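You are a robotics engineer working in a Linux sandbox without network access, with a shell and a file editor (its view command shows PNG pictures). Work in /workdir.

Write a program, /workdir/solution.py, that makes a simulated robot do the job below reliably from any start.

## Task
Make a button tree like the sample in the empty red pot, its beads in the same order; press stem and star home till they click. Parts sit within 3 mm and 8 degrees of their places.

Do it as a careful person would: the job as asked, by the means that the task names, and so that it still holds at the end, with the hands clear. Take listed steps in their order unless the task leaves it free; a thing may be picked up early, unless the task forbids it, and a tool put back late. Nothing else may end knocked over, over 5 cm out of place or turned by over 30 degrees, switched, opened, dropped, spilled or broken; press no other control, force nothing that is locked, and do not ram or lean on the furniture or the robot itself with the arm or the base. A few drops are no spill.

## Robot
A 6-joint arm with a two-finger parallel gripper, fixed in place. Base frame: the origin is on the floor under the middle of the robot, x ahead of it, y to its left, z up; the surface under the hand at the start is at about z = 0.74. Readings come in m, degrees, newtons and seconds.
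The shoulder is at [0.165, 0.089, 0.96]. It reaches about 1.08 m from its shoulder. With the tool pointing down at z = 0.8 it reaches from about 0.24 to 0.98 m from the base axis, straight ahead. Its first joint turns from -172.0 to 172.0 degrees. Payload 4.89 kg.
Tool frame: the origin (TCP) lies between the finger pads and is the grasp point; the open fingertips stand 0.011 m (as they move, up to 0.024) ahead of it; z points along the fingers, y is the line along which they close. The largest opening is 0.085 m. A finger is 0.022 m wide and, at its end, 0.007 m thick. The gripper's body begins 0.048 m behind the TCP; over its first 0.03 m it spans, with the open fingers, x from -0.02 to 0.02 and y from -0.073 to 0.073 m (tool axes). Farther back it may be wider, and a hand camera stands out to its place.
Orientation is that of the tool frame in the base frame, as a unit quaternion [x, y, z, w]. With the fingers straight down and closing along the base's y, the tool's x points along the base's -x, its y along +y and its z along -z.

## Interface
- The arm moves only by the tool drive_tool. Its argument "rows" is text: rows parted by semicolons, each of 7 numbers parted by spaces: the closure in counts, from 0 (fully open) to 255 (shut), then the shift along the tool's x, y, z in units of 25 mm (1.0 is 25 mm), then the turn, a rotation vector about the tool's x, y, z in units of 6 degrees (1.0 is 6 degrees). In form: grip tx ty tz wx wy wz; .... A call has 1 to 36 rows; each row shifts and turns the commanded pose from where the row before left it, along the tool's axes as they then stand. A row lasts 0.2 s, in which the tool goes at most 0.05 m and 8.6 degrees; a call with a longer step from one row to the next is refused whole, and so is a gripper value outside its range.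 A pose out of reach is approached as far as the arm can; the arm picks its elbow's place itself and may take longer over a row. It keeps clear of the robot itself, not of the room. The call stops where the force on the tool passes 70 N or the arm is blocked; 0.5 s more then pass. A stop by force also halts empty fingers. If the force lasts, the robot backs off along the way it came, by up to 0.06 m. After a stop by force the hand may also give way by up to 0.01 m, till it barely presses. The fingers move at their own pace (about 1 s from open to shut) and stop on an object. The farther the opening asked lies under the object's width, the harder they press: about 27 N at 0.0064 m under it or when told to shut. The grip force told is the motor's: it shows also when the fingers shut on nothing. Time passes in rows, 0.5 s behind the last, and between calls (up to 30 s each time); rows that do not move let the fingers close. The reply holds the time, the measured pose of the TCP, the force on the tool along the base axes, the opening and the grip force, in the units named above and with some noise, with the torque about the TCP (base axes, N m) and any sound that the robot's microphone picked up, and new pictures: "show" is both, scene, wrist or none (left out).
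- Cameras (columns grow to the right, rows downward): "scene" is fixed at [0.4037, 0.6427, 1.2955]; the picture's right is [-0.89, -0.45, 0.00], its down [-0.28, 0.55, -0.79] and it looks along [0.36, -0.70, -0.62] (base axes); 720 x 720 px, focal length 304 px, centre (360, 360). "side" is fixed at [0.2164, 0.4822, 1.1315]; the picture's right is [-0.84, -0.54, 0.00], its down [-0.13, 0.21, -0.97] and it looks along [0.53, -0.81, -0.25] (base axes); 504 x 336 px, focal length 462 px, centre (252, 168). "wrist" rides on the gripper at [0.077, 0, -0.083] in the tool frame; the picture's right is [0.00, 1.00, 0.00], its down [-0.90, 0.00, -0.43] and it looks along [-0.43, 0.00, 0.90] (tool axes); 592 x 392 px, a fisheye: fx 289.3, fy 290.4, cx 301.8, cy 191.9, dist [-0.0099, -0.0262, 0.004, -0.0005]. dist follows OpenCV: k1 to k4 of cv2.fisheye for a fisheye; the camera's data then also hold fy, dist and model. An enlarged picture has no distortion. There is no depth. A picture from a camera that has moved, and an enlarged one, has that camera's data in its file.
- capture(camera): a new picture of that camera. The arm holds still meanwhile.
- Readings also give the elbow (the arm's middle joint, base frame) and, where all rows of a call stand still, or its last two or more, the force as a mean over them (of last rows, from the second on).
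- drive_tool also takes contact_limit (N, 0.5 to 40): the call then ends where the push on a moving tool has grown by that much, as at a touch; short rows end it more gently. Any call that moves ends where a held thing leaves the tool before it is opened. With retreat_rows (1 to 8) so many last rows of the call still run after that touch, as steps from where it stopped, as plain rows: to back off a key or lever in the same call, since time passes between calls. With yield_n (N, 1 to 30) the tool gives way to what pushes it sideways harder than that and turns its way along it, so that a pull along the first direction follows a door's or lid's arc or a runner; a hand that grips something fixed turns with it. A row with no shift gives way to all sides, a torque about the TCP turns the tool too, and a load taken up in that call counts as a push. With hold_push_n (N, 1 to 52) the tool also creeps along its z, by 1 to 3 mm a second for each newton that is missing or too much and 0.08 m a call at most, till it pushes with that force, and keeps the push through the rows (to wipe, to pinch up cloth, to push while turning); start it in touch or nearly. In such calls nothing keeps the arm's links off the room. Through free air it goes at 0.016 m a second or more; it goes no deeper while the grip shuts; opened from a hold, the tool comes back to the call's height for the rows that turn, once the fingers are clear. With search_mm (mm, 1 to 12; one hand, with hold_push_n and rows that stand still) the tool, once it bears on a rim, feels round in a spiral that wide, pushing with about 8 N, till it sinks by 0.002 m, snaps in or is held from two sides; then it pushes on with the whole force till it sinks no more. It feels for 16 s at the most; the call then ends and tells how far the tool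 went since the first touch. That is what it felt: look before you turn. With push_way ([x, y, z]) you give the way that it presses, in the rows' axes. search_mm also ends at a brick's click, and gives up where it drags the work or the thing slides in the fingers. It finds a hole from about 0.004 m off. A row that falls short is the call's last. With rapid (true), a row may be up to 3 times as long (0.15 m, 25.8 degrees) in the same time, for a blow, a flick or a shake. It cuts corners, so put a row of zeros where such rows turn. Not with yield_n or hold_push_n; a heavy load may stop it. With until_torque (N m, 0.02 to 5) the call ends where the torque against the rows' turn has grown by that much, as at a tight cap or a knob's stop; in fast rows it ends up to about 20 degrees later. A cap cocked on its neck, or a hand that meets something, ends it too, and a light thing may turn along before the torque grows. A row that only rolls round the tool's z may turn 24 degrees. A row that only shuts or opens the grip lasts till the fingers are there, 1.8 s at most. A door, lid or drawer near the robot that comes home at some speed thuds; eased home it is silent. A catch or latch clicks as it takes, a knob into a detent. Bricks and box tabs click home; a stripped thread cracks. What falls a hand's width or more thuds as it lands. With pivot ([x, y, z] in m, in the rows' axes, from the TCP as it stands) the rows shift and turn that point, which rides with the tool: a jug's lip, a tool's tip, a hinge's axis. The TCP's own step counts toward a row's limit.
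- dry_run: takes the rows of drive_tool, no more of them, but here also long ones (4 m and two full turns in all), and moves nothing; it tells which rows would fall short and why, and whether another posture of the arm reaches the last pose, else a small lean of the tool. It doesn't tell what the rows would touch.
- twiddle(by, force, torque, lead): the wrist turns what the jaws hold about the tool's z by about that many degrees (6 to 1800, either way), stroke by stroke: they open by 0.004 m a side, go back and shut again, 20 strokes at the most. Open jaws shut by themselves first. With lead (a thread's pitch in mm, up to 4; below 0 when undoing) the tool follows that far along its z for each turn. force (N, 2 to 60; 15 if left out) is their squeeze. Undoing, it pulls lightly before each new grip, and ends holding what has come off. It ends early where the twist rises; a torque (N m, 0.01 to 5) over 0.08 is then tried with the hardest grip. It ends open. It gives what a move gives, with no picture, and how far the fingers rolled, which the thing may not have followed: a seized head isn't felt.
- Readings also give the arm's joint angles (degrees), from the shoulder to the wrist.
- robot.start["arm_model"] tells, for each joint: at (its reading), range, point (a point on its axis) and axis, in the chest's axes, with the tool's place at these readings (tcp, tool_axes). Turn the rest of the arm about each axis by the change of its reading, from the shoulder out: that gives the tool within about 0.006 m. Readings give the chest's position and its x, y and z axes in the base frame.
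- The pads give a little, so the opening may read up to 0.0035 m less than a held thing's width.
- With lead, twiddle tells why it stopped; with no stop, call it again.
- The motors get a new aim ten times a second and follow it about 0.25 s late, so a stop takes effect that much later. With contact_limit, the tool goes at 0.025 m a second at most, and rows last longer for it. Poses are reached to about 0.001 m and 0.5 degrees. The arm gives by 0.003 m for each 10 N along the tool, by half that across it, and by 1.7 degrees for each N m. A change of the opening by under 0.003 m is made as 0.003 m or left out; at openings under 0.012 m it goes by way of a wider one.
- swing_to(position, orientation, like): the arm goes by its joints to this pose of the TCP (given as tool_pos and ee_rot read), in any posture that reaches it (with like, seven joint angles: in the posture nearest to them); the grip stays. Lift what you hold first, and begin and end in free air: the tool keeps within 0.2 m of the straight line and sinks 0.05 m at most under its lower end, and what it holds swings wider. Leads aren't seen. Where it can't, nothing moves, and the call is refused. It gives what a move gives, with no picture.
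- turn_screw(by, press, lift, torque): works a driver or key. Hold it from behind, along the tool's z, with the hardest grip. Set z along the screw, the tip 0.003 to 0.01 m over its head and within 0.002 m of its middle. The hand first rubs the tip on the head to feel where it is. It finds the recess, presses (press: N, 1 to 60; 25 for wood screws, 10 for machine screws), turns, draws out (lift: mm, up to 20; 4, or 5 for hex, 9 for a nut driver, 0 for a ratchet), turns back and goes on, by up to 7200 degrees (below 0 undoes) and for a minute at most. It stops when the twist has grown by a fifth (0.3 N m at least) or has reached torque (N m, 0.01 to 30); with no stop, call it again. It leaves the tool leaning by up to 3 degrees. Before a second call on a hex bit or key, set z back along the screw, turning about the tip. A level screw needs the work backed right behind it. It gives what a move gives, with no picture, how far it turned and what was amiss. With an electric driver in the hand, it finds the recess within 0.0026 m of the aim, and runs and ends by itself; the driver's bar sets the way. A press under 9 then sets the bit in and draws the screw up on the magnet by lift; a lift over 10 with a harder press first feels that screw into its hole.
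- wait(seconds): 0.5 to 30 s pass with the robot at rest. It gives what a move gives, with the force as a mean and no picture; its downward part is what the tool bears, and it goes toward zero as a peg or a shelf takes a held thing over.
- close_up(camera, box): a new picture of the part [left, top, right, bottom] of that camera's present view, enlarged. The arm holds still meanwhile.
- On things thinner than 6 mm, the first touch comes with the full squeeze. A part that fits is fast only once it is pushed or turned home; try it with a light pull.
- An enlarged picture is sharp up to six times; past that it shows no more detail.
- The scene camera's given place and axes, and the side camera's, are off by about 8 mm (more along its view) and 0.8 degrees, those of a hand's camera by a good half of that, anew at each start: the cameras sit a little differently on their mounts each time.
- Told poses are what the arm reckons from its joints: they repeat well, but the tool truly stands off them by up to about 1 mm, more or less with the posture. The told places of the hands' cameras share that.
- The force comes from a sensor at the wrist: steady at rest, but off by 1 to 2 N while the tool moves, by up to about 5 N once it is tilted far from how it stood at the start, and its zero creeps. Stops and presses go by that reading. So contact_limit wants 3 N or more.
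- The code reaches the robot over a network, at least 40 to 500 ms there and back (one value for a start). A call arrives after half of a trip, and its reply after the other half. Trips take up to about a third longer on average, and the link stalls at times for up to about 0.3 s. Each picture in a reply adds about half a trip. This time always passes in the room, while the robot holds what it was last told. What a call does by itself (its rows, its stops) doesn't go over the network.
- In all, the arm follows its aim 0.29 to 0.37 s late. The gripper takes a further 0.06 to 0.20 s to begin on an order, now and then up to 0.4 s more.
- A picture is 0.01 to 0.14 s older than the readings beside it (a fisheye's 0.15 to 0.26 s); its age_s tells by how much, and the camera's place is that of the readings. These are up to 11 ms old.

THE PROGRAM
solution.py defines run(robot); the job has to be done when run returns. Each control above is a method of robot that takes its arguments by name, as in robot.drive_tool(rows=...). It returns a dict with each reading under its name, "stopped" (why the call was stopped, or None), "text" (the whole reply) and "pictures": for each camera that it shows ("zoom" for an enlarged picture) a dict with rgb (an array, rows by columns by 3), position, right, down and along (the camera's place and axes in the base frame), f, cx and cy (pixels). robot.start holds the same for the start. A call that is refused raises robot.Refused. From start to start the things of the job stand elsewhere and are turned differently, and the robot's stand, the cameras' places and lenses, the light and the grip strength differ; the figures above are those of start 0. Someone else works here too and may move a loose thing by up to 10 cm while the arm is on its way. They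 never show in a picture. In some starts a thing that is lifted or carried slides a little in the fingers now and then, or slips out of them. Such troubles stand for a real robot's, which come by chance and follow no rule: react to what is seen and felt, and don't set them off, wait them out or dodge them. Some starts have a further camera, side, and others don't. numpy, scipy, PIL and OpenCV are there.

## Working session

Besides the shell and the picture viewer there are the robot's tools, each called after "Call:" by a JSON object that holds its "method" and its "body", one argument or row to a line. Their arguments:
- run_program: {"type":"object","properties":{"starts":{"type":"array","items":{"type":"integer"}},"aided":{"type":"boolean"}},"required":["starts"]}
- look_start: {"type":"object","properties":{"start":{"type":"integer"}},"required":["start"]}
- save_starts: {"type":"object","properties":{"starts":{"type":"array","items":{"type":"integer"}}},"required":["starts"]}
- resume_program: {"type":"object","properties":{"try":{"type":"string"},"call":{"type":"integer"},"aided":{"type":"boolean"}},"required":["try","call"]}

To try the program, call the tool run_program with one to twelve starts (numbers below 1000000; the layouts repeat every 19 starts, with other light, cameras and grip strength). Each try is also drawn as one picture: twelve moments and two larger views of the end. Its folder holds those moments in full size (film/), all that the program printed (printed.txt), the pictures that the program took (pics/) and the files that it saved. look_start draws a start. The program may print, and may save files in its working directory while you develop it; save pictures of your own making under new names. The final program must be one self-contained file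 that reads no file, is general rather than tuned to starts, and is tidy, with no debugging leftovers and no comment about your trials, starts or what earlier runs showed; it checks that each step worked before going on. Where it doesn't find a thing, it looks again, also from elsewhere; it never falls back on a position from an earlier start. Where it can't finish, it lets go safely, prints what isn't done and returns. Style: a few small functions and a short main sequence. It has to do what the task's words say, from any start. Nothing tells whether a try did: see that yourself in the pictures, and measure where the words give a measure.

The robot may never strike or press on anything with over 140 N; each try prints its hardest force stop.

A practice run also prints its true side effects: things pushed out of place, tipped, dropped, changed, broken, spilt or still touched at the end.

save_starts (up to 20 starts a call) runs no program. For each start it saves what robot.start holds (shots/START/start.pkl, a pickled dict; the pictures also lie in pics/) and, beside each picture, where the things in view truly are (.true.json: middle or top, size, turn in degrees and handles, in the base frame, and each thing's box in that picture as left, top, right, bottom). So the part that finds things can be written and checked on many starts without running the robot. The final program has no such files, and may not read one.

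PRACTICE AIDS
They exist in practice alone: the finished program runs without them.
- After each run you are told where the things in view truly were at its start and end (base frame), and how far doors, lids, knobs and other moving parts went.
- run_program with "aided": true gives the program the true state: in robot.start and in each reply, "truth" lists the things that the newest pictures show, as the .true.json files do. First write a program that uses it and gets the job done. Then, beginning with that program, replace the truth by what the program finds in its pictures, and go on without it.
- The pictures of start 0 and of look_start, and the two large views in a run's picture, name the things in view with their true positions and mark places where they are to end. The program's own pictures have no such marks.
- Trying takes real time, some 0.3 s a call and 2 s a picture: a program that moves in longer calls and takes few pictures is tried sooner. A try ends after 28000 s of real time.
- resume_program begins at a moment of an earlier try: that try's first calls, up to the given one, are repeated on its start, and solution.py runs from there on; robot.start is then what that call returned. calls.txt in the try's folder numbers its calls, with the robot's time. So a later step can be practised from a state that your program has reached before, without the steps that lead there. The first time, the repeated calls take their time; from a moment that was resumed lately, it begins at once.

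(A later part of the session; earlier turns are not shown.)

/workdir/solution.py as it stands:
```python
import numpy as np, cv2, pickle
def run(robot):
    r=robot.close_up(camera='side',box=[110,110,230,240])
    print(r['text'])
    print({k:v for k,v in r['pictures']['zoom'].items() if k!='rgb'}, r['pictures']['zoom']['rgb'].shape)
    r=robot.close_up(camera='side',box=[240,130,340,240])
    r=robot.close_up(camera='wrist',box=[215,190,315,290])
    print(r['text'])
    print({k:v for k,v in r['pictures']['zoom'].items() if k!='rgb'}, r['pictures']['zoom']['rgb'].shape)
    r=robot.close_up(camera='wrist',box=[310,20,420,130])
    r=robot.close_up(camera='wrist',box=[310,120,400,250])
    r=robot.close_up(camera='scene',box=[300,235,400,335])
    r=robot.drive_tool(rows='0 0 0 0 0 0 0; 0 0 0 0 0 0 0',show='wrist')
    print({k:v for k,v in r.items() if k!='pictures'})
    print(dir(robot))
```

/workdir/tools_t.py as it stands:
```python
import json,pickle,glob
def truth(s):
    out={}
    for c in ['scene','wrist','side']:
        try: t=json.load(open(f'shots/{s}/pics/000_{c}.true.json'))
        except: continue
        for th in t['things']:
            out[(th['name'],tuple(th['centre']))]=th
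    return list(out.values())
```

Call:
{"method": "run_program", "body": {
  "starts": [0],
  "aided": true
}}

```text
start 0: the program ran to its end; ended at 4 s after 7 calls; force stops 0; side effects: none; picture: runs/002_start0/film.png
truly, at the start (base frame, m): empty tree pot middle [0.458, -0.27, 0.763], turned -95.0 degrees; trunk reel middle [0.918, -0.099, 0.753], turned 71.0 degrees; largest tree button middle [0.811, -0.508, 0.745], turned -101.0 degrees; barrel bead middle [0.763, -0.288, 0.748], turned -88.0 degrees; large tree button middle [0.565, -0.267, 0.745], turned 176.0 degrees; barrel bead middle [0.855, -0.1, 0.748], turned 87.0 degrees; medium tree button middle [0.799, -0.412, 0.745], turned -127.0 degrees; barrel bead middle [0.8, -0.225, 0.748], turned 86.0 degrees; small tree button middle [0.593, -0.438, 0.744], turned -26.0 degrees; barrel bead middle [0.678, -0.302, 0.748], turned 147.0 degrees; smallest tree button middle [0.871, -0.379, 0.744], turned -79.0 degrees; barrel bead middle [0.908, -0.168, 0.748], turned 126.0 degrees; tree stem middle [0.721, -0.377, 0.839], turned -54.0 degrees; tree star middle [0.678, -0.408, 0.786], turned -54.0 degrees; stem holder middle [0.699, -0.392, 0.757], turned -54.0 degrees
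truly, at the end (base frame, m): empty tree pot middle [0.458, -0.27, 0.763], turned -95.0 degrees; trunk reel middle [0.918, -0.099, 0.753], turned 71.0 degrees; largest tree button middle [0.811, -0.508, 0.745], turned -101.0 degrees; barrel bead middle [0.763, -0.288, 0.748], turned -88.0 degrees; large tree button middle [0.565, -0.267, 0.745], turned 176.0 degrees; barrel bead middle [0.855, -0.1, 0.748], turned 87.0 degrees; medium tree button middle [0.799, -0.412, 0.745], turned -127.0 degrees; barrel bead middle [0.8, -0.225, 0.748], turned 86.0 degrees; small tree button middle [0.593, -0.438, 0.744], turned -26.0 degrees; barrel bead middle [0.678, -0.302, 0.748], turned 147.0 degrees; smallest tree button middle [0.871, -0.379, 0.744], turned -79.0 degrees; barrel bead middle [0.908, -0.168, 0.748], turned 126.0 degrees; tree stem middle [0.721, -0.377, 0.839], turned -54.0 degrees; tree star middle [0.678, -0.408, 0.786], turned -54.0 degrees; stem holder middle [0.699, -0.392, 0.757], turned -54.0 degrees
]}, {'name': 'trunk reel', 'centre': [0.918, -0.099, 0.753], 'size': [0.03, 0.03, 0.026], 'yaw': 71.0, 'tilt': 0, 'foot_top_z': [0.74, 0.766]}, {'name': 'largest tree button', 'centre': [0.811, -0.508, 0.745], 'size': [0.058, 0.058, 0.009], 'yaw': -101.0, 'tilt': 0, 'foot_top_z': [0.74, 0.749]}, {'name': 'barrel bead', 'centre': [0.763, -0.288, 0.748], 'size': [0.019, 0.019, 0.016], 'yaw': -88.0, 'tilt': 0, 'foot_top_z': [0.74, 0.756]}, {'name': 'large tree button', 'centre': [0.565, -0.267, 0.745], 'size': [0.05, 0.05, 0.009], 'yaw': 176.0, 'tilt': 0, 'foot_top_z': [0.74, 0.749]}, {'name': 'barrel bead', 'centre': [0.855, -0.1, 0.748], 'size': [0.019, 0.019, 0.016], 'yaw': 87.0, 'tilt': 0, 'foot_top_z': [0.74, 0.756]}, {'name': 'medium tree button', 'centre':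 [0.799, -0.412, 0.745], 'size': [0.043, 0.043, 0.009], 'yaw': -127.0, 'tilt': 0, 'foot_top_z': [0.74, 0.749]}, {'name': 'barrel bead', 'centre': [0.8, -0.225, 0.748], 'size': [0.019, 0.019, 0.016], 'yaw': 86.0, 'tilt': 0, 'foot_top_z': [0.74, 0.756]}, {'name': 'small tree button', 'centre': [0.593, -0.438, 0.744], 'size': [0.036, 0.035, 0.009], 'yaw': -26.0, 'tilt': 0, 'foot_top_z': [0.74, 0.749]}, {'name': 'barrel bead', 'centre': [0.678, -0.302, 0.748], 'size': [0.019, 0.019, 0.016], 'yaw': 147.0, 'tilt': 0, 'foot_top_z': [0.74, 0.756]}, {'name': 'smallest tree button', 'centre': [0.871, -0.379, 0.744], 'size': [0.029, 0.029, 0.009], 'yaw': -79.0, 'tilt': 0, 'foot_top_z': [0.74, 0.749]}, {'name': 'barrel bead', 'centre': [0.908, -0.168, 0.748], 'size': [0.019, 0.019, 0.016], 'yaw': 126.0, 'tilt': 0, 'foot_top_z': [0.74, 0.756]}, {'name': 'tree stem', 'centre': [0.721, -0.377, 0.839], 'size': [0.008, 0.008, 0.186], 'yaw': -54.0, 'tilt': 0, 'foot_top_z': [0.746, 0.932]}, {'name': 'tree star', 'centre': [0.678, -0.408, 0.786], 'size': [0.038, 0.014, 0.041], 'yaw': -54.0, 'tilt': 0, 'foot_top_z': [0.766, 0.807]}, {'name': 'stem holder', 'centre': [0.699, -0.392, 0.757], 'size': [0.048, 0.1, 0.035], 'yaw': -54.0, 'tilt': 0, 'foot_top_z': [0.74, 0.775]}]}
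['Refused', '__class__', '__delattr__', '__dict__', '__dir__', '__doc__', '__eq__', '__firstlineno__', '__format__', '__ge__', '__getattr__', '__getattribute__', '__getstate__', '__gt__', '__hash__', '__init__', '__init_subclass__', '__le__', '__lt__', '__module__', '__ne__', '__new__', '__reduce__', '__reduce_ex__', '__repr__', '__setattr__', '__sizeof__', '__static_attributes__', '__str__', '__subclasshook__', '__weakref__', '_answer', '_n', 'start']
```

Call:
{"method": "look_start", "body": {
  "start": 4
}}

```text
time_s: 0.0
tool_pos: [0.56, -0.0189, 1.1068]
ee_rot: [0.0, 1.0, 0.0, 0.0]
wrist_force: [0.0, 0.0, 0.0]
wrist_torque: [0.0, 0.0, 0.0]
finger_gap: 0.0852
grip_force: 0.1
joint angles: [-17.7, -1.1, 0.0, 96.4, 95.3, 90.0, -17.7]
elbow: [0.054, 0.009, 1.3851]
chest position: [0.0001, -0.0, 0.9602]
chest axes: [[1.0, 0.0, 0.0], [0.0, 1.0, 0.0], [0.0, 0.0, 1.0]]
pictures: runs/003_start4/pics/000_scene.png, runs/003_start4/pics/000_wrist.png, runs/003_start4/pics/000_side.png
```

```bash
cd /workdir; ls -R runs/002_start0; cat runs/002_start0/calls.txt; cut -c1-1500 runs/002_start0/printed.txt
```

```text
runs/002_start0:
calls.txt
film
film.png
pics
printed.txt
solution.py

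runs/002_start0/film:
00_0s.png
01_0s.png
02_0s.png
03_0s.png
04_0s.png
05_0s.png
06_4s.png
07_4s.png
08_4s.png
09_4s.png
10_4s.png
11_4s.png

runs/002_start0/pics:
000_scene.json
000_scene.png
000_side.json
000_side.png
000_wrist.json
000_wrist.png
001_zoom.json
001_zoom.png
002_zoom.json
002_zoom.png
003_zoom.json
003_zoom.png
004_zoom.json
004_zoom.png
005_zoom.json
005_zoom.png
006_zoom.json
006_zoom.png
007_wrist.json
007_wrist.png
1 0.2 s close_up
2 0.6 s close_up
3 1.0 s close_up
4 1.5 s close_up
5 1.9 s close_up
6 2.3 s close_up
7 3.8 s drive_tool
2.58 times; it has an f, cx and cy of its own
{'position': array([0.2164, 0.4822, 1.1315]), 'right': array([-0.8398, -0.5429,  0.    ]), 'down': array([-0.1342,  0.2076, -0.969 ]), 'along': array([ 0.526 , -0.8138, -0.2471]), 'f': 1193.0, 'cx': 463.9, 'cy': 149.9, 'age_s': 0.086} (336, 504, 3)
5.51 times; it has an f, cx and cy of its own
{'position': array([ 0.4471, -0.3406,  1.093 ]), 'right': array([2.1e-03, 1.0e+00, 1.0e-04]), 'down': array([ 0.9025, -0.002 ,  0.4308]), 'along': array([ 4.308e-01, -8.000e-04, -9.025e-01]), 'f': 1595.3, 'cx': 516.0, 'cy': 10.6, 'age_s': 0.203} (592, 592, 3)
{'stopped': None, 'text': "time_s: 3.8\ntool_pos: [0.5231, -0.3416, 1.0104]\nee_rot: [0.001, 1.0, 0.001, 0.0]\nwrist_force: [0.4, 0.0, 0.1]\nmean force: [0.02, 0.0, -0.04]\nwrist_torque: [0.0, 0.06, 0.0]\nfinger_gap: 0.0852\ngrip_force: 0.0\njoint angles: [-49.9, 11.9, 0.0, 96.5, 108.3, 89.9, -49.8]\nelbow: [0.1221, -0.0628, 1.376]\njoints allow a turn about the tool's z of: [220.0, -120.0]\nchest position: [0.0002, 0.0, 0.96]\nchest axes: [[1.0, 0.0, 0.0], [0.0, 1.0, 0.0], [0.0, 0.0, 1.0]]", 'time_s': 3.8, 'tool_pos': [0.5231, -0.3416, 1.0104], 'ee_rot': [0.001, 1.0, 0.001, 0.0], 'wrist_force': [0.4, 0.0, 0.1], 'mean force': [0.02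, 0.0, -0.04], 'wrist_torque': [0.0, 0.06, 0.0], 'finger_gap': 0.0852, 'grip_force': 0.0, 'joint angles': [-49.9, 11.9, 0.0, 96.5, 108.3, 89.9, -49.8], 'elbow': [0.1221, -0.0628, 1.376], "joints allow a turn about the tool's z of": [220.0, -120.0], 'chest position': [0.0002, 0.0, 0.96], 'chest axes': [[1.0, 0.0, 0.0], [0.0, 1.0, 0.0], [0.0, 0.0, 1.0]], 'truth': [{'name': 'empty tree pot', 'centre': [0.458, -0.27, 0.763], 'size': [0.089, 0.089, 0.046], 'yaw': -95.0, 'tilt': 0, 'foot_top_z': [0.74, 0.786]}, {'name': 'trunk reel', 'centre': [0.918, -0.099, 0.753], 'size': [0.03, 0.03, 0.026], 'yaw': 71.0, 'tilt': 0, 'foot_top_z': [0.74, 0.766]}, {'name': 'largest tree button', 'centre': [0.811, -0.508, 0.745], 'size': [0.058, 0.058, 0.009], 'yaw': -101.0, 'tilt': 0, 'foot_top_z': [0.74, 0.749]}, {'name': 'barrel bead', 'centre': [0.763, -0.288, 0.748],
['Refused', '__class__', '__delattr__', '__dict__', '__dir__', '__doc__', '__eq__', '__firstlineno__', '__format__', '__ge__', '__getattr__', '__getattribute__', '__getstate__', '__gt__', '__hash__', '__init__', '__init_subclass__', '__le__', '__lt__', '__module__', '__ne__', '__new__', '__reduce__', '__reduce_ex__', '__repr__', '__setattr__', '__sizeof__', '__static_attributes__', '__str__', '__subclasshook__', '__weakref__', '_answer', '_n', 'start']
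```

View /workdir/runs/002_start0/film.png

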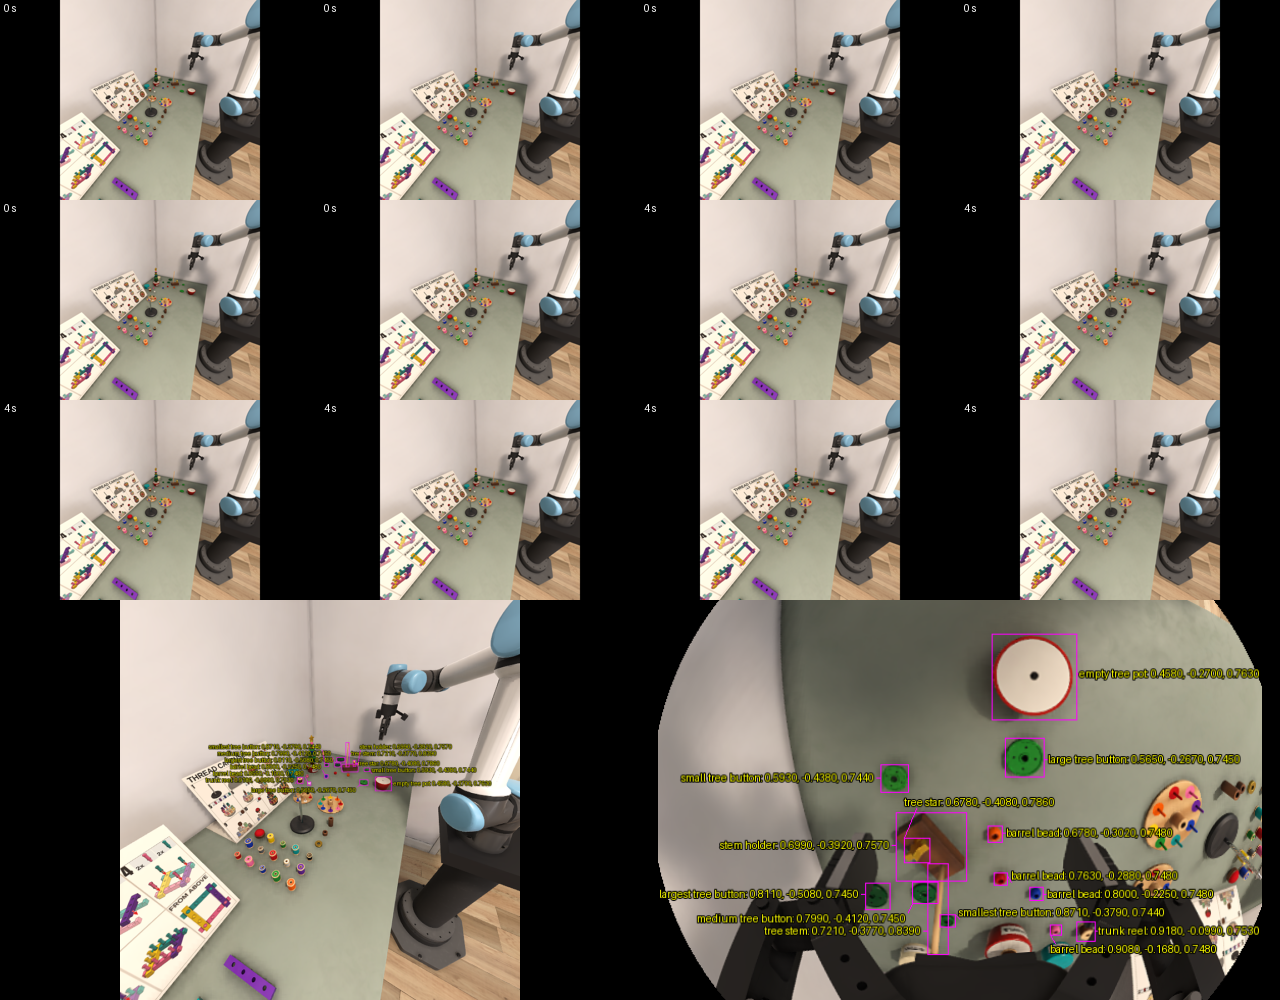

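```bash
cd /workdir; cat > mont.py <<'E'
import sys,cv2,numpy as np
def mont(files,out,cols=3,h=500):
    ims=[]
    for f in files:
        im=cv2.imread(f) if isinstance(f,str) else f
        s=h/im.shape[0]
        im=cv2.resize(im,None,fx=s,fy=s,interpolation=cv2.INTER_CUBIC if s>1 else cv2.INTER_AREA)
        if isinstance(f,str): cv2.putText(im,f.split('/')[-1][:-4],(3,14),0,0.45,(0,255,255),1)
        ims.append(im)
    rows=[np.hstack([i[:h] for i in ims[k:k+cols]]) for k in range(0,len(ims),cols)]
    w=max(r.shape[1] for r in rows)
    cv2.imwrite(out,np.vstack([np.pad(r,((0,0),(0,w-r.shape[1]),(0,0))) for r in rows]))
if __name__=='__main__':
    mont(sys.argv[4:],sys.argv[1],int(sys.argv[2]),int(sys.argv[3]))
E
python3 mont.py v/a.png 3 500 runs/002_start0/pics/00[1-6]_zoom.png
```

```text
(no output)
```

View /workdir/v/a.png

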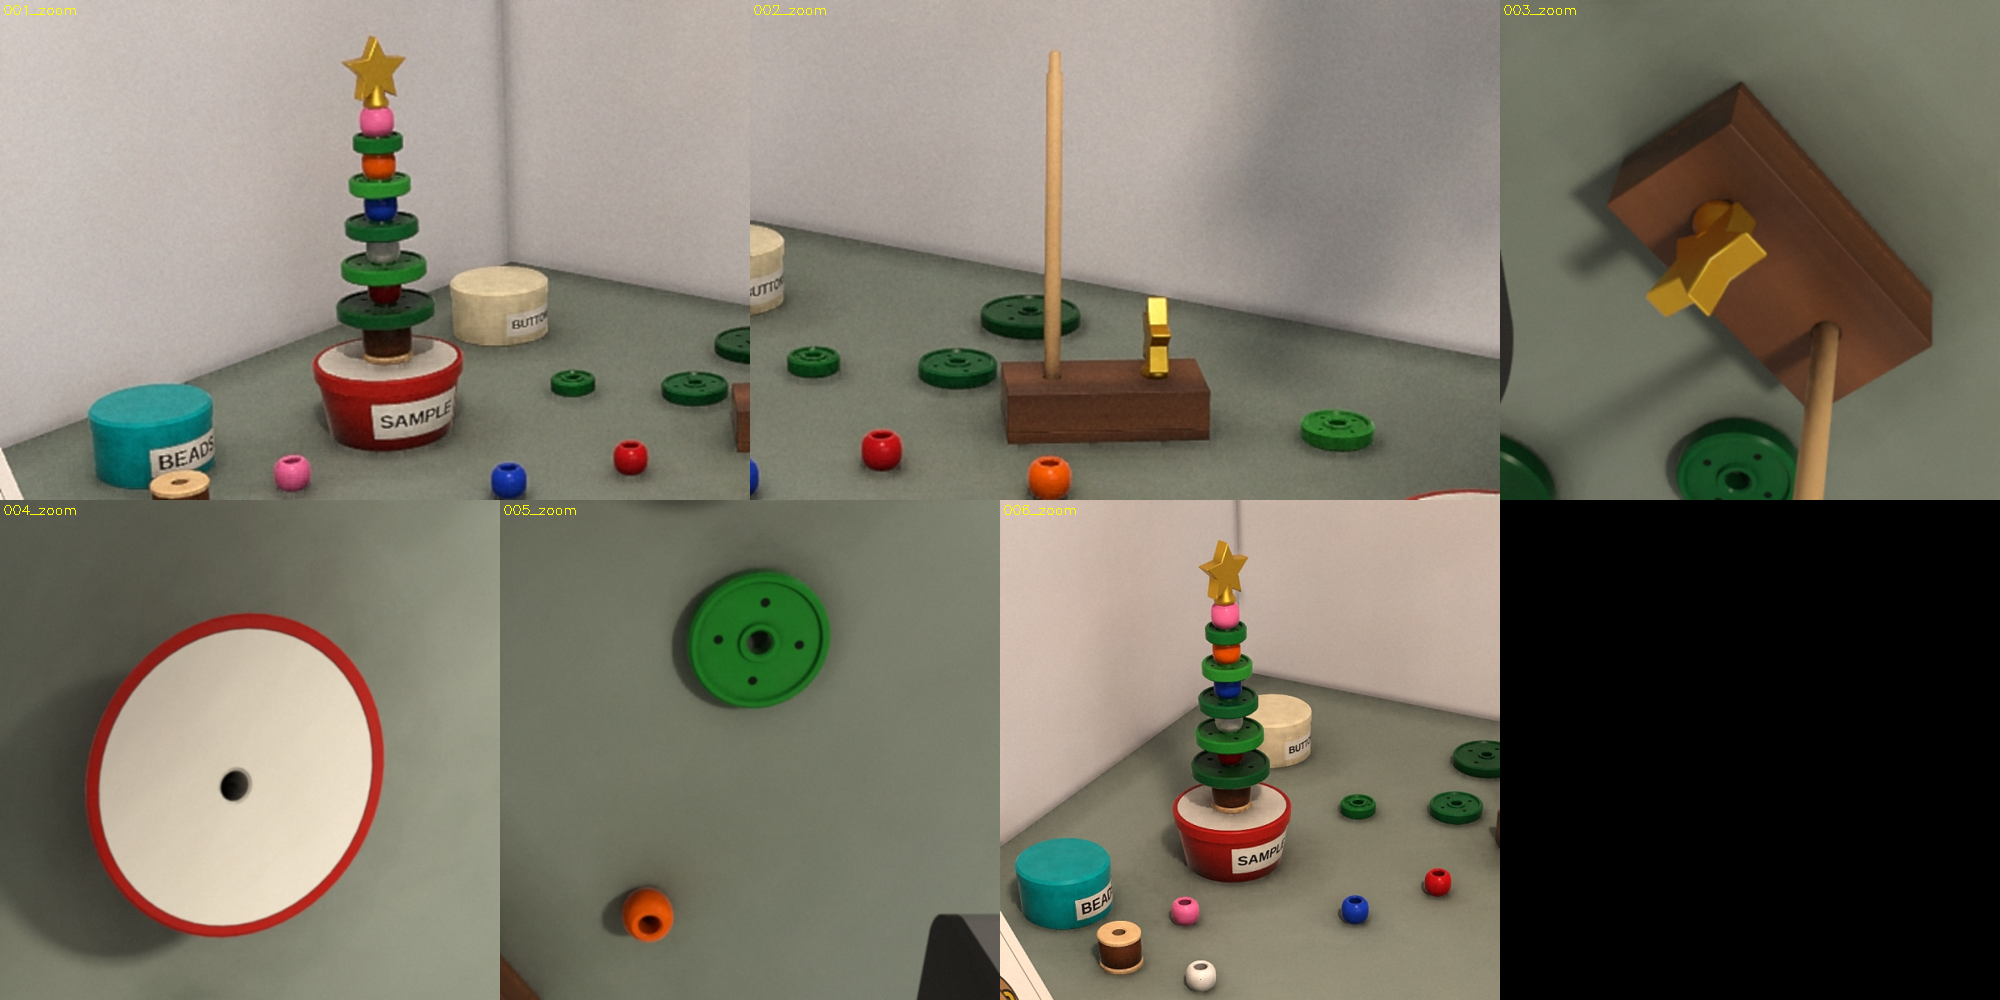

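```bash
cd /workdir; python3 -c "
from tools_t import *
import numpy as np,cv2
for s in range(19):
    st=pickle.load(open(f'shots/{s}/start.pkl','rb'))
    am=st['arm_model']; ax=np.array(am['point'][0])[:2]
    rs=sorted([(round(float(np.linalg.norm(np.array(t['centre'][:2])-ax)),3),t['name']) for t in truth(s)])
    pot=[r for r in rs if 'pot' in r[1]]; stem=[r for r in rs if r[1]=='tree stem']
    print(s,ax,rs[0],rs[-2:],pot,stem,am['range'][3])
ims=[]
for s in range(19):
    st=pickle.load(open(f'shots/{s}/start.pkl','rb'))
    p=st['pictures']['side']
    ims.append(p['rgb'][:,:,::-1].copy()); cv2.putText(ims[-1],str(s),(5,20),0,0.7,(0,0,255),2)
from mont import mont
mont(ims[6:18],'v/a.png',4,336)
"
```

```text
0 [0.06 0.  ] (0.481, 'empty tree pot') [(0.895, 'smallest tree button'), (0.907, 'largest tree button')] [(0.481, 'empty tree pot')] [(0.761, 'tree stem')] [2.0, 164.0]
1 [0.06 0.  ] (0.42, 'barrel bead') [(0.87, 'barrel bead'), (0.967, 'medium tree button')] [(0.692, 'empty tree pot')] [(0.847, 'tree stem')] [2.0, 164.0]
2 [0.06 0.  ] (0.466, 'barrel bead') [(0.841, 'barrel bead'), (0.878, 'tree stem')] [(0.826, 'empty tree pot')] [(0.878, 'tree stem')] [2.0, 164.0]
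3 [0.06 0.  ] (0.383, 'empty tree pot') [(0.813, 'medium tree button'), (0.828, 'largest tree button')] [(0.383, 'empty tree pot')] [(0.706, 'tree stem')] [2.0, 164.0]
4 [0.06 0.  ] (0.362, 'largest tree button') [(0.792, 'barrel bead'), (0.9, 'smallest tree button')] [(0.575, 'empty tree pot')] [(0.721, 'tree stem')] [2.0, 164.0]
5 [0.06 0.  ] (0.462, 'small tree button') [(0.826, 'tree star'), (0.877, 'tree stem')] [(0.757, 'empty tree pot')] [(0.877, 'tree stem')] [2.0, 164.0]
6 [0.06 0.  ] (0.461, 'smallest tree button') [(0.785, 'tree stem'), (0.855, 'medium tree button')] [(0.653, 'empty tree pot')] [(0.785, 'tree stem')] [2.0, 164.0]
7 [0.06 0.  ] (0.53, 'barrel bead') [(0.849, 'trunk reel'), (0.913, 'small tree button')] [(0.762, 'empty tree pot')] [(0.82, 'tree stem')] [2.0, 164.0]
8 [0.06 0.  ] (0.43, 'largest tree button') [(0.805, 'tree stem'), (0.909, 'small tree button')] [(0.771, 'empty tree pot')] [(0.805, 'tree stem')] [2.0, 164.0]
9 [0.06 0.  ] (0.444, 'empty tree pot') [(0.899, 'tree stem'), (0.926, 'barrel bead')] [(0.444, 'empty tree pot')] [(0.899, 'tree stem')] [2.0, 164.0]
10 [0.06 0.  ] (0.484, 'barrel bead') [(0.911, 'barrel bead'), (0.99, 'smallest tree button')] [(0.806, 'empty tree pot')] [(0.797, 'tree stem')] [2.0, 164.0]
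11 [0.06 0.  ] (0.377, 'barrel bead') [(0.758, 'tree stem'), (0.794, 'smallest tree button')] [(0.582, 'empty tree pot')] [(0.758, 'tree stem')] [2.0, 164.0]
12 [0.06 0.  ] (0.435, 'large tree button') [(0.808, 'trunk reel'), (0.815, 'medium tree button')] [(0.695, 'empty tree pot')] [(0.752, 'tree stem')] [2.0, 164.0]
13 [0.06 0.  ] (0.526, 'small tree button') [(0.824, 'tree stem'), (0.829, 'barrel bead')] [(0.706, 'empty tree pot')] [(0.824, 'tree stem')] [2.0, 164.0]
14 [0.06 0.  ] (0.462, 'medium tree button') [(0.777, 'barrel bead'), (0.78, 'largest tree button')] [(0.569, 'empty tree pot')] [(0.761, 'tree stem')] [2.0, 164.0]
15 [0.06 0.  ] (0.398, 'barrel bead') [(0.796, 'medium tree button'), (0.807, 'barrel bead')] [(0.509, 'empty tree pot')] [(0.747, 'tree stem')] [2.0, 164.0]
16 [0.06 0.  ] (0.511, 'barrel bead') [(0.836, 'large tree button'), (0.937, 'medium tree button')] [(0.675, 'empty tree pot')] [(0.793, 'tree stem')] [2.0, 164.0]
17 [0.06 0.  ] (0.51, 'smallest tree button') [(0.901, 'small tree button'), (0.975, 'largest tree button')] [(0.748, 'empty tree pot')] [(0.83, 'tree stem')] [2.0, 164.0]
18 [0.06 0.  ] (0.505, 'large tree button') [(0.944, 'small tree button'), (0.95, 'medium tree button')] [(0.826, 'empty tree pot')] [(0.859, 'tree stem')] [2.0, 164.0]
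```

View /workdir/v/a.png

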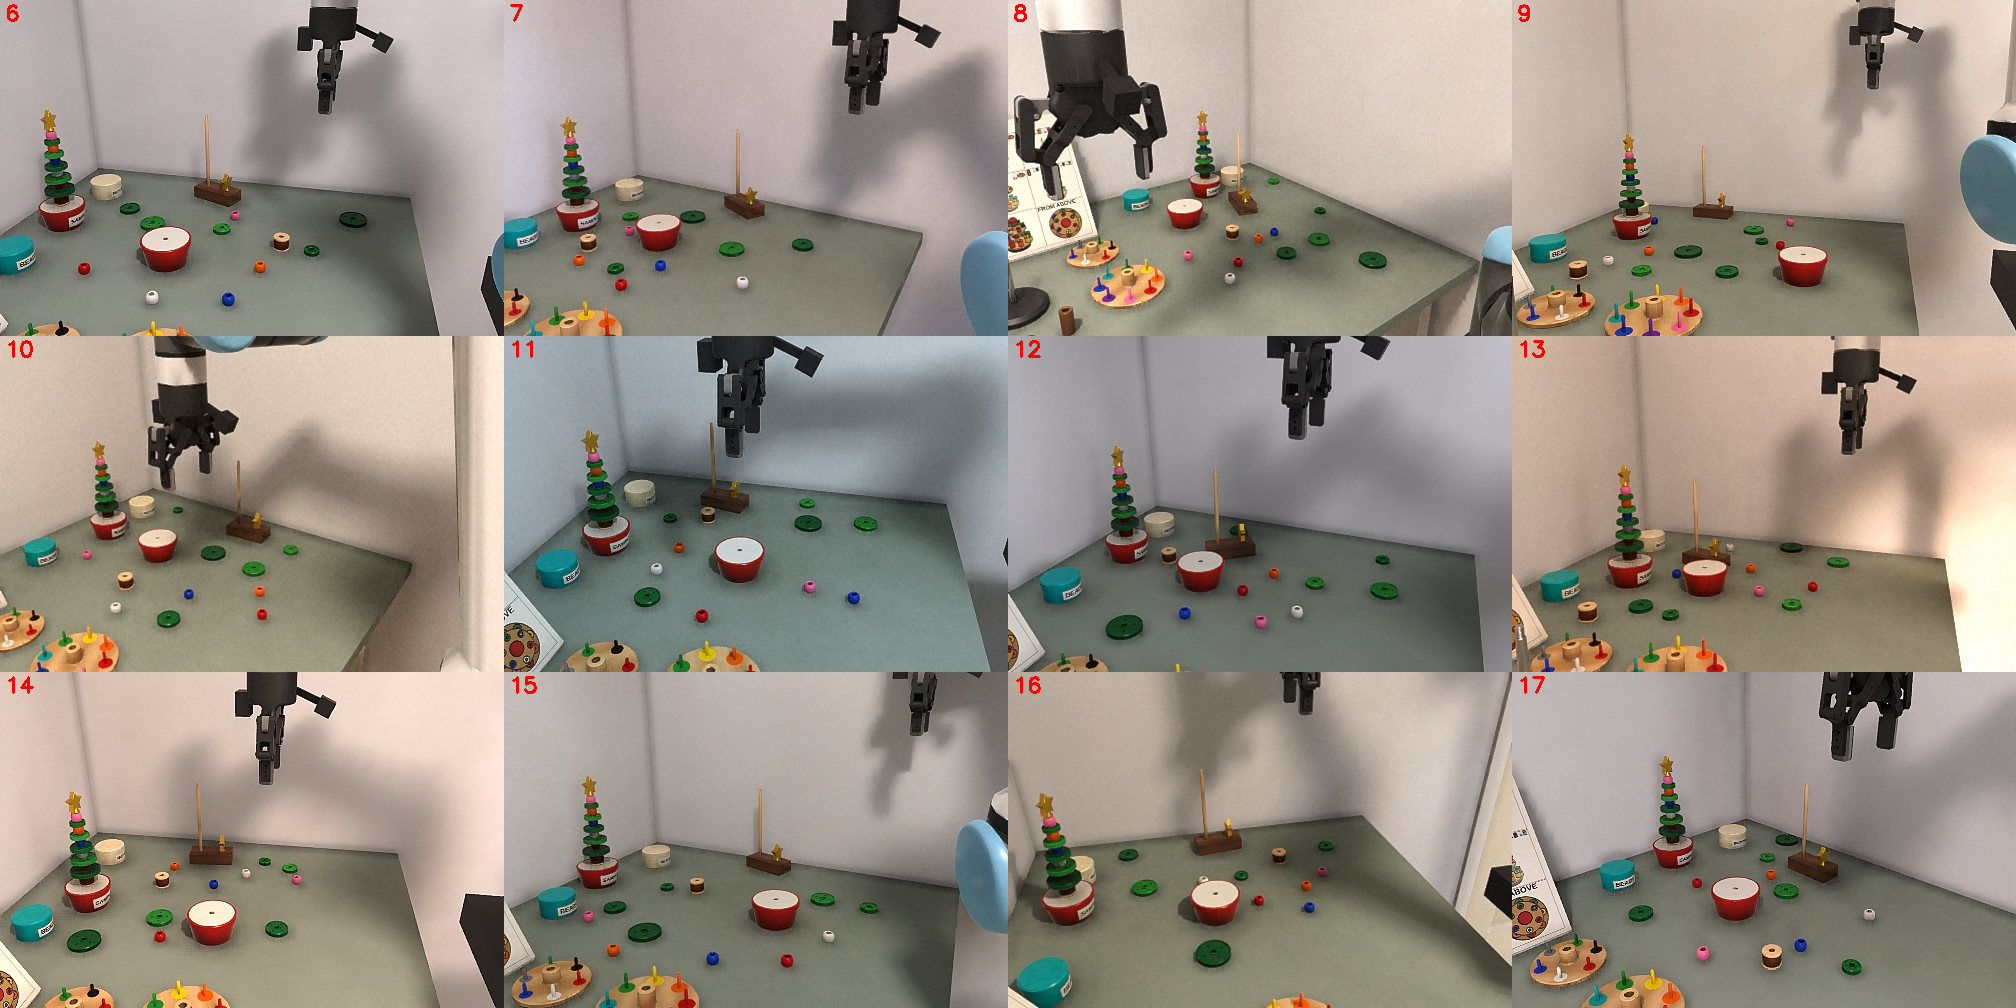

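```bash
cd /workdir; cat > base.py <<'E'
import numpy as np, cv2, pickle, time
from scipy.spatial.transform import Rotation as Rot
np.set_printoptions(precision=4,suppress=True,linewidth=150)
def ori(yaw,tilt=0.0):
    """yaw: heading of the tool's -x; tilt: fingers lean toward that heading."""
    return (Rot.from_euler('z',yaw,degrees=True)*Rot.from_euler('y',180-tilt,degrees=True)).as_matrix()
class Arm:
    def __init__(s,robot):
        s.robot=robot; s.r=robot.start; s.grip=0; s.truth={}
        s.note(robot.start)
    def note(s,r):
        if 'tool_pos' in r:
            s.r=r; s.p=np.array(r['tool_pos']); s.R=Rot.from_quat(r['ee_rot']).as_matrix()
        return r
    def rows(s,p,R,step=0.04,turn=7.5):
        d=p-s.p; w=Rot.from_matrix(s.R.T@R).as_rotvec()
        n=int(max(1,np.ceil(np.linalg.norm(d)/step),np.ceil(np.degrees(np.linalg.norm(w))/turn)))
        out=[]
        for i in range(n):
            Ri=s.R@Rot.from_rotvec(w*i/n).as_matrix()
            out.append([s.grip,*(Ri.T@d/n/0.025),*(np.degrees(w)/n/6)])
        return out
    def drive(s,rows,**k):
        t='; '.join('%d '%r[0]+' '.join('%.4f'%v for v in r[1:]) for r in rows)
        return s.note(s.robot.drive_tool(rows=t,**k))
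    def go(s,p,R=None,step=0.04,still=1,**k):
        p=np.array(p,float); R=s.R if R is None else R
        r=s.drive(s.rows(p,R,step)+[[s.grip,0,0,0,0,0,0]]*still,**k)
        print('go',p,'err mm',(s.p-p)*1e3,'deg',np.degrees(Rot.from_matrix(s.R@R.T).as_rotvec()).round(2),s.info())
        return r
    def info(s):
        r=s.r
        extra={k:v for k,v in r.items() if k not in ('text','time_s','tool_pos','ee_rot','wrist_force','wrist_torque','finger_gap','grip_force','joint angles','elbow','chest position','chest axes','pictures','truth','arm_model',"joints allow a turn about the tool's z of") and v is not None}
        return 't%.1f F%s T%s gap %.4f gf %.1f %s'%(r['time_s'],r['wrist_force'],r['wrist_torque'],r['finger_gap'],r['grip_force'],extra)
    def set_grip(s,g):
        s.grip=g; r=s.drive([[g,0,0,0,0,0,0]]); print('grip',g,s.info()); return r
    def zoom(s,P,half,cam='wrist'):
        c=s.robot.start['pictures'][cam]
        if cam=='wrist':
            pos=s.p+s.R@np.array([.077,0,-.083]); A=np.array([[0,1,0],[-.9025,0,-.4308],[-.4308,0,.9025]])@s.R.T
            v=A@(np.array(P)-pos); th=np.arctan2(np.hypot(v[0],v[1]),v[2]); uv=v[:2]/np.hypot(v[0],v[1])*th*c['f']+[c['cx'],c['cy']]
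        else:
            v=np.array([c['right'],c['down'],c['along']])@(np.array(P)-c['position']); uv=v[:2]/v[2]*c['f']+[c['cx'],c['cy']]
        h=half/np.linalg.norm(v)*c['f']; H,W=c['rgb'].shape[:2]
        box=[int(max(0,uv[0]-h)),int(max(0,uv[1]-h)),int(min(W,uv[0]+h)),int(min(H,uv[1]+h))]
        return s.robot.close_up(camera=cam,box=box)
def thing(r,name):
    return [t for t in r['truth'] if t['name']==name]
def counts(gap): return int(round(255*(1-gap/0.085)))
E
cat > e1.py <<'E'
def run(robot):
    a=Arm(robot); T=robot.start
    pot=np.array(thing(T,'empty tree pot')[0]['centre']); stem=np.array(thing(T,'tree stem')[0]['centre'])
    for g in [40,80,120,160,200,230,255,0]: a.set_grip(g)
    yaw=np.degrees(np.arctan2(stem[1],stem[0]))
    a.go([stem[0],stem[1],0.99],ori(yaw),show='wrist')
    a.zoom([stem[0],stem[1],0.93],0.02)
    a.set_grip(150)
    a.go([stem[0],stem[1],0.915],ori(yaw),show='wrist')
    a.zoom([stem[0],stem[1],0.92],0.025)
    a.set_grip(255)
    a.zoom([stem[0],stem[1],0.92],0.025)
    a.go([stem[0],stem[1],1.0],ori(yaw),step=0.01,show='wrist')
    a.zoom([stem[0],stem[1],0.84],0.025)
    a.zoom([stem[0],stem[1],0.84],0.03,'side')
    a.zoom([stem[0],stem[1],1.0],0.06,'side')
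    a.go([pot[0],pot[1],1.0],ori(yaw),show='wrist')
    a.go([pot[0],pot[1],0.961],ori(yaw))
    a.zoom([pot[0],pot[1],0.79],0.025)
    a.zoom([pot[0],pot[1],0.79],0.025,'side')
    for z in np.arange(0.957,0.91,-0.002):
        r=a.go([pot[0],pot[1],z],ori(yaw),still=2)
        if r['mean force'][2]>35: break
    print(r['text'])
    a.zoom([pot[0],pot[1],0.79],0.025)
    a.zoom(a.p,0.025)
    a.set_grip(100)
    a.go([pot[0],pot[1],1.0],ori(yaw),show='both')
    a.zoom([pot[0],pot[1],0.94],0.02)
E
cat base.py e1.py > solution.py
```

```text
(no output)
```

Call:
{"method": "run_program", "body": {
  "starts": [0],
  "aided": true
}}

```text
start 0: the program ran to its end; ended at 73 s after 52 calls; force stops 0; side effects: none; picture: runs/004_start0/film.png
truly, at the start (base frame, m): empty tree pot middle [0.458, -0.27, 0.763], turned -95.0 degrees; trunk reel middle [0.918, -0.099, 0.753], turned 71.0 degrees; largest tree button middle [0.811, -0.508, 0.745], turned -101.0 degrees; barrel bead middle [0.763, -0.288, 0.748], turned -88.0 degrees; large tree button middle [0.565, -0.267, 0.745], turned 176.0 degrees; barrel bead middle [0.855, -0.1, 0.748], turned 87.0 degrees; medium tree button middle [0.799, -0.412, 0.745], turned -127.0 degrees; barrel bead middle [0.8, -0.225, 0.748], turned 86.0 degrees; small tree button middle [0.593, -0.438, 0.744], turned -26.0 degrees; barrel bead middle [0.678, -0.302, 0.748], turned 147.0 degrees; smallest tree button middle [0.871, -0.379, 0.744], turned -79.0 degrees; barrel bead middle [0.908, -0.168, 0.748], turned 126.0 degrees; tree stem middle [0.721, -0.377, 0.839], turned -54.0 degrees; tree star middle [0.678, -0.408, 0.786], turned -54.0 degrees; stem holder middle [0.699, -0.392, 0.757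], turned -54.0 degrees
truly, at the end (base frame, m): empty tree pot middle [0.458, -0.27, 0.763], turned -95.0 degrees; trunk reel middle [0.918, -0.099, 0.753], turned 71.0 degrees; largest tree button middle [0.811, -0.508, 0.745], turned -101.0 degrees; barrel bead middle [0.763, -0.288, 0.748], turned -88.0 degrees; large tree button middle [0.565, -0.267, 0.745], turned 176.0 degrees; barrel bead middle [0.855, -0.1, 0.748], turned 87.0 degrees; medium tree button middle [0.799, -0.412, 0.745], turned -127.0 degrees; barrel bead middle [0.8, -0.225, 0.748], turned 86.0 degrees; small tree button middle [0.593, -0.438, 0.744], turned -26.0 degrees; barrel bead middle [0.678, -0.302, 0.748], turned 147.0 degrees; smallest tree button middle [0.871, -0.379, 0.744], turned -79.0 degrees; barrel bead middle [0.908, -0.168, 0.748], turned 126.0 degrees; tree stem middle [0.458, -0.27, 0.855], turned -45.0 degrees; tree star middle [0.678, -0.408, 0.786], turned -54.0 degrees; stem holder middle [0.699, -0.392, 0.757], turned -54.0 degrees; large turntable middle [0.66, 0.018, 0.757], turned -65.0 degrees
e': [-0.32, 0.55, 4.31], 'heard': 'snap'}
go [ 0.458 -0.27   0.929] err mm [0.  0.3 1.7] deg [0.03 0.11 0.06] t53.7 F[-0.4, 0.2, 7.6] T[0.03, 0.09, 0.05] gap 0.0079 gf 26.5 {'mean force': [-0.54, -0.04, 7.13]}
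go [ 0.458 -0.27   0.927] err mm [ 1.  -1.5  3.3] deg [-0.05 -0.22 -0.05] t55.3 F[0.3, 0.6, 15.9] T[0.04, 0.07, 0.02] gap 0.0079 gf 26.4 {'mean force': [-0.02, 0.64, 15.67]}
go [ 0.458 -0.27   0.925] err mm [0.1 0.1 0.4] deg [-0.17 -0.2  -0.05] t56.8 F[0.2, -0.3, 16.3] T[0.1, 0.03, 0.01] gap 0.0079 gf 27.3 {'mean force': [0.24, -0.06, 15.64]}
go [ 0.458 -0.27   0.923] err mm [0.4 0.  0. ] deg [-0.17 -0.2  -0.05] t58.4 F[-0.2, -0.1, 16.6] T[0.02, -0.04, 0.02] gap 0.0079 gf 27.0 {'mean force': [-0.19, -0.14, 16.2]}
go [ 0.458 -0.27   0.921] err mm [0.  0.6 0.1] deg [0.05 0.22 0.06] t59.9 F[-0.6, -0.5, 16.9] T[0.08, -0.06, 0.02] gap 0.0079 gf 26.9 {'mean force': [-0.42, -0.21, 17.15]}
go [ 0.458 -0.27   0.919] err mm [-0.6 -0.2  1.3] deg [ 0.14  0.08 -0.05] t61.5 F[0.1, 0.7, 20.5] T[0.04, -0.04, 0.0] gap 0.0079 gf 26.5 {'mean force': [0.02, 0.53, 20.42]}
go [ 0.458 -0.27   0.917] err mm [-0.1 -0.1 -2.2] deg [ 0.08 -0.14 -0.05] t63.0 F[0.0, -0.1, 15.2] T[0.09, 0.03, 0.02] gap 0.0076 gf 27.0 {'mean force': [-0.02, -0.1, 15.12]}
go [ 0.458 -0.27   0.915] err mm [-0.1 -0.1 -0.2] deg [ 0.08 -0.14 -0.05] t64.5 F[0.0, 0.0, 15.0] T[0.07, 0.01, 0.0] gap 0.0076 gf 26.6 {'mean force': [-0.05, -0.05, 15.2]}
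go [ 0.458 -0.27   0.913] err mm [ 0.8 -0.1  2. ] deg [ 0.05  0.22 -0.05] t66.1 F[0.1, -0.1, 19.4] T[0.14, -0.06, 0.0] gap 0.0076 gf 26.8 {'mean force': [0.15, -0.06, 19.08]}
go [ 0.458 -0.27   0.911] err mm [-0.6  0.3 -2. ] deg [-0.03 -0.11 -0.05] t67.6 F[0.0, 0.6, 14.3] T[0.08, -0.08, 0.03] gap 0.0076 gf 26.6 {'mean force': [0.0, 0.32, 14.46]}
time_s: 67.6
tool_pos: [0.4574, -0.2697, 0.909]
ee_rot: [0.239, 0.971, 0.0, 0.001]
wrist_force: [0.0, 0.6, 14.3]
mean force: [0.0, 0.32, 14.46]
wrist_torque: [0.08, -0.08, 0.03]
finger_gap: 0.0076
grip_force: 26.6
joint angles: [-50.4, 6.0, 0.0, 120.2, 126.4, 90.0, -22.7]
elbow: [0.0941, -0.0301, 1.3829]
joints allow a turn about the tool's z of: [190.0, -150.0]
chest position: [-0.0, 0.0001, 0.96]
chest axes: [[1.0, 0.0, 0.0002], [0.0, 1.0, -0.0001], [-0.0002, 0.0001, 1.0]]
grip 100 t70.7 F[-0.3, 0.1, 0.3] T[-0.01, -0.03, 0.02] gap 0.0520 gf 0.1 {'mean force': [-0.35, 0.01, 0.21]}
go [ 0.458 -0.27   1.   ] err mm [ 0.7  0.3 -6.1] deg [-0.03  0.36  0.06] t72.4 F[-0.6, 0.0, -0.2] T[0.01, -0.06, 0.02] gap 0.0520 gf 0.0 {}
```

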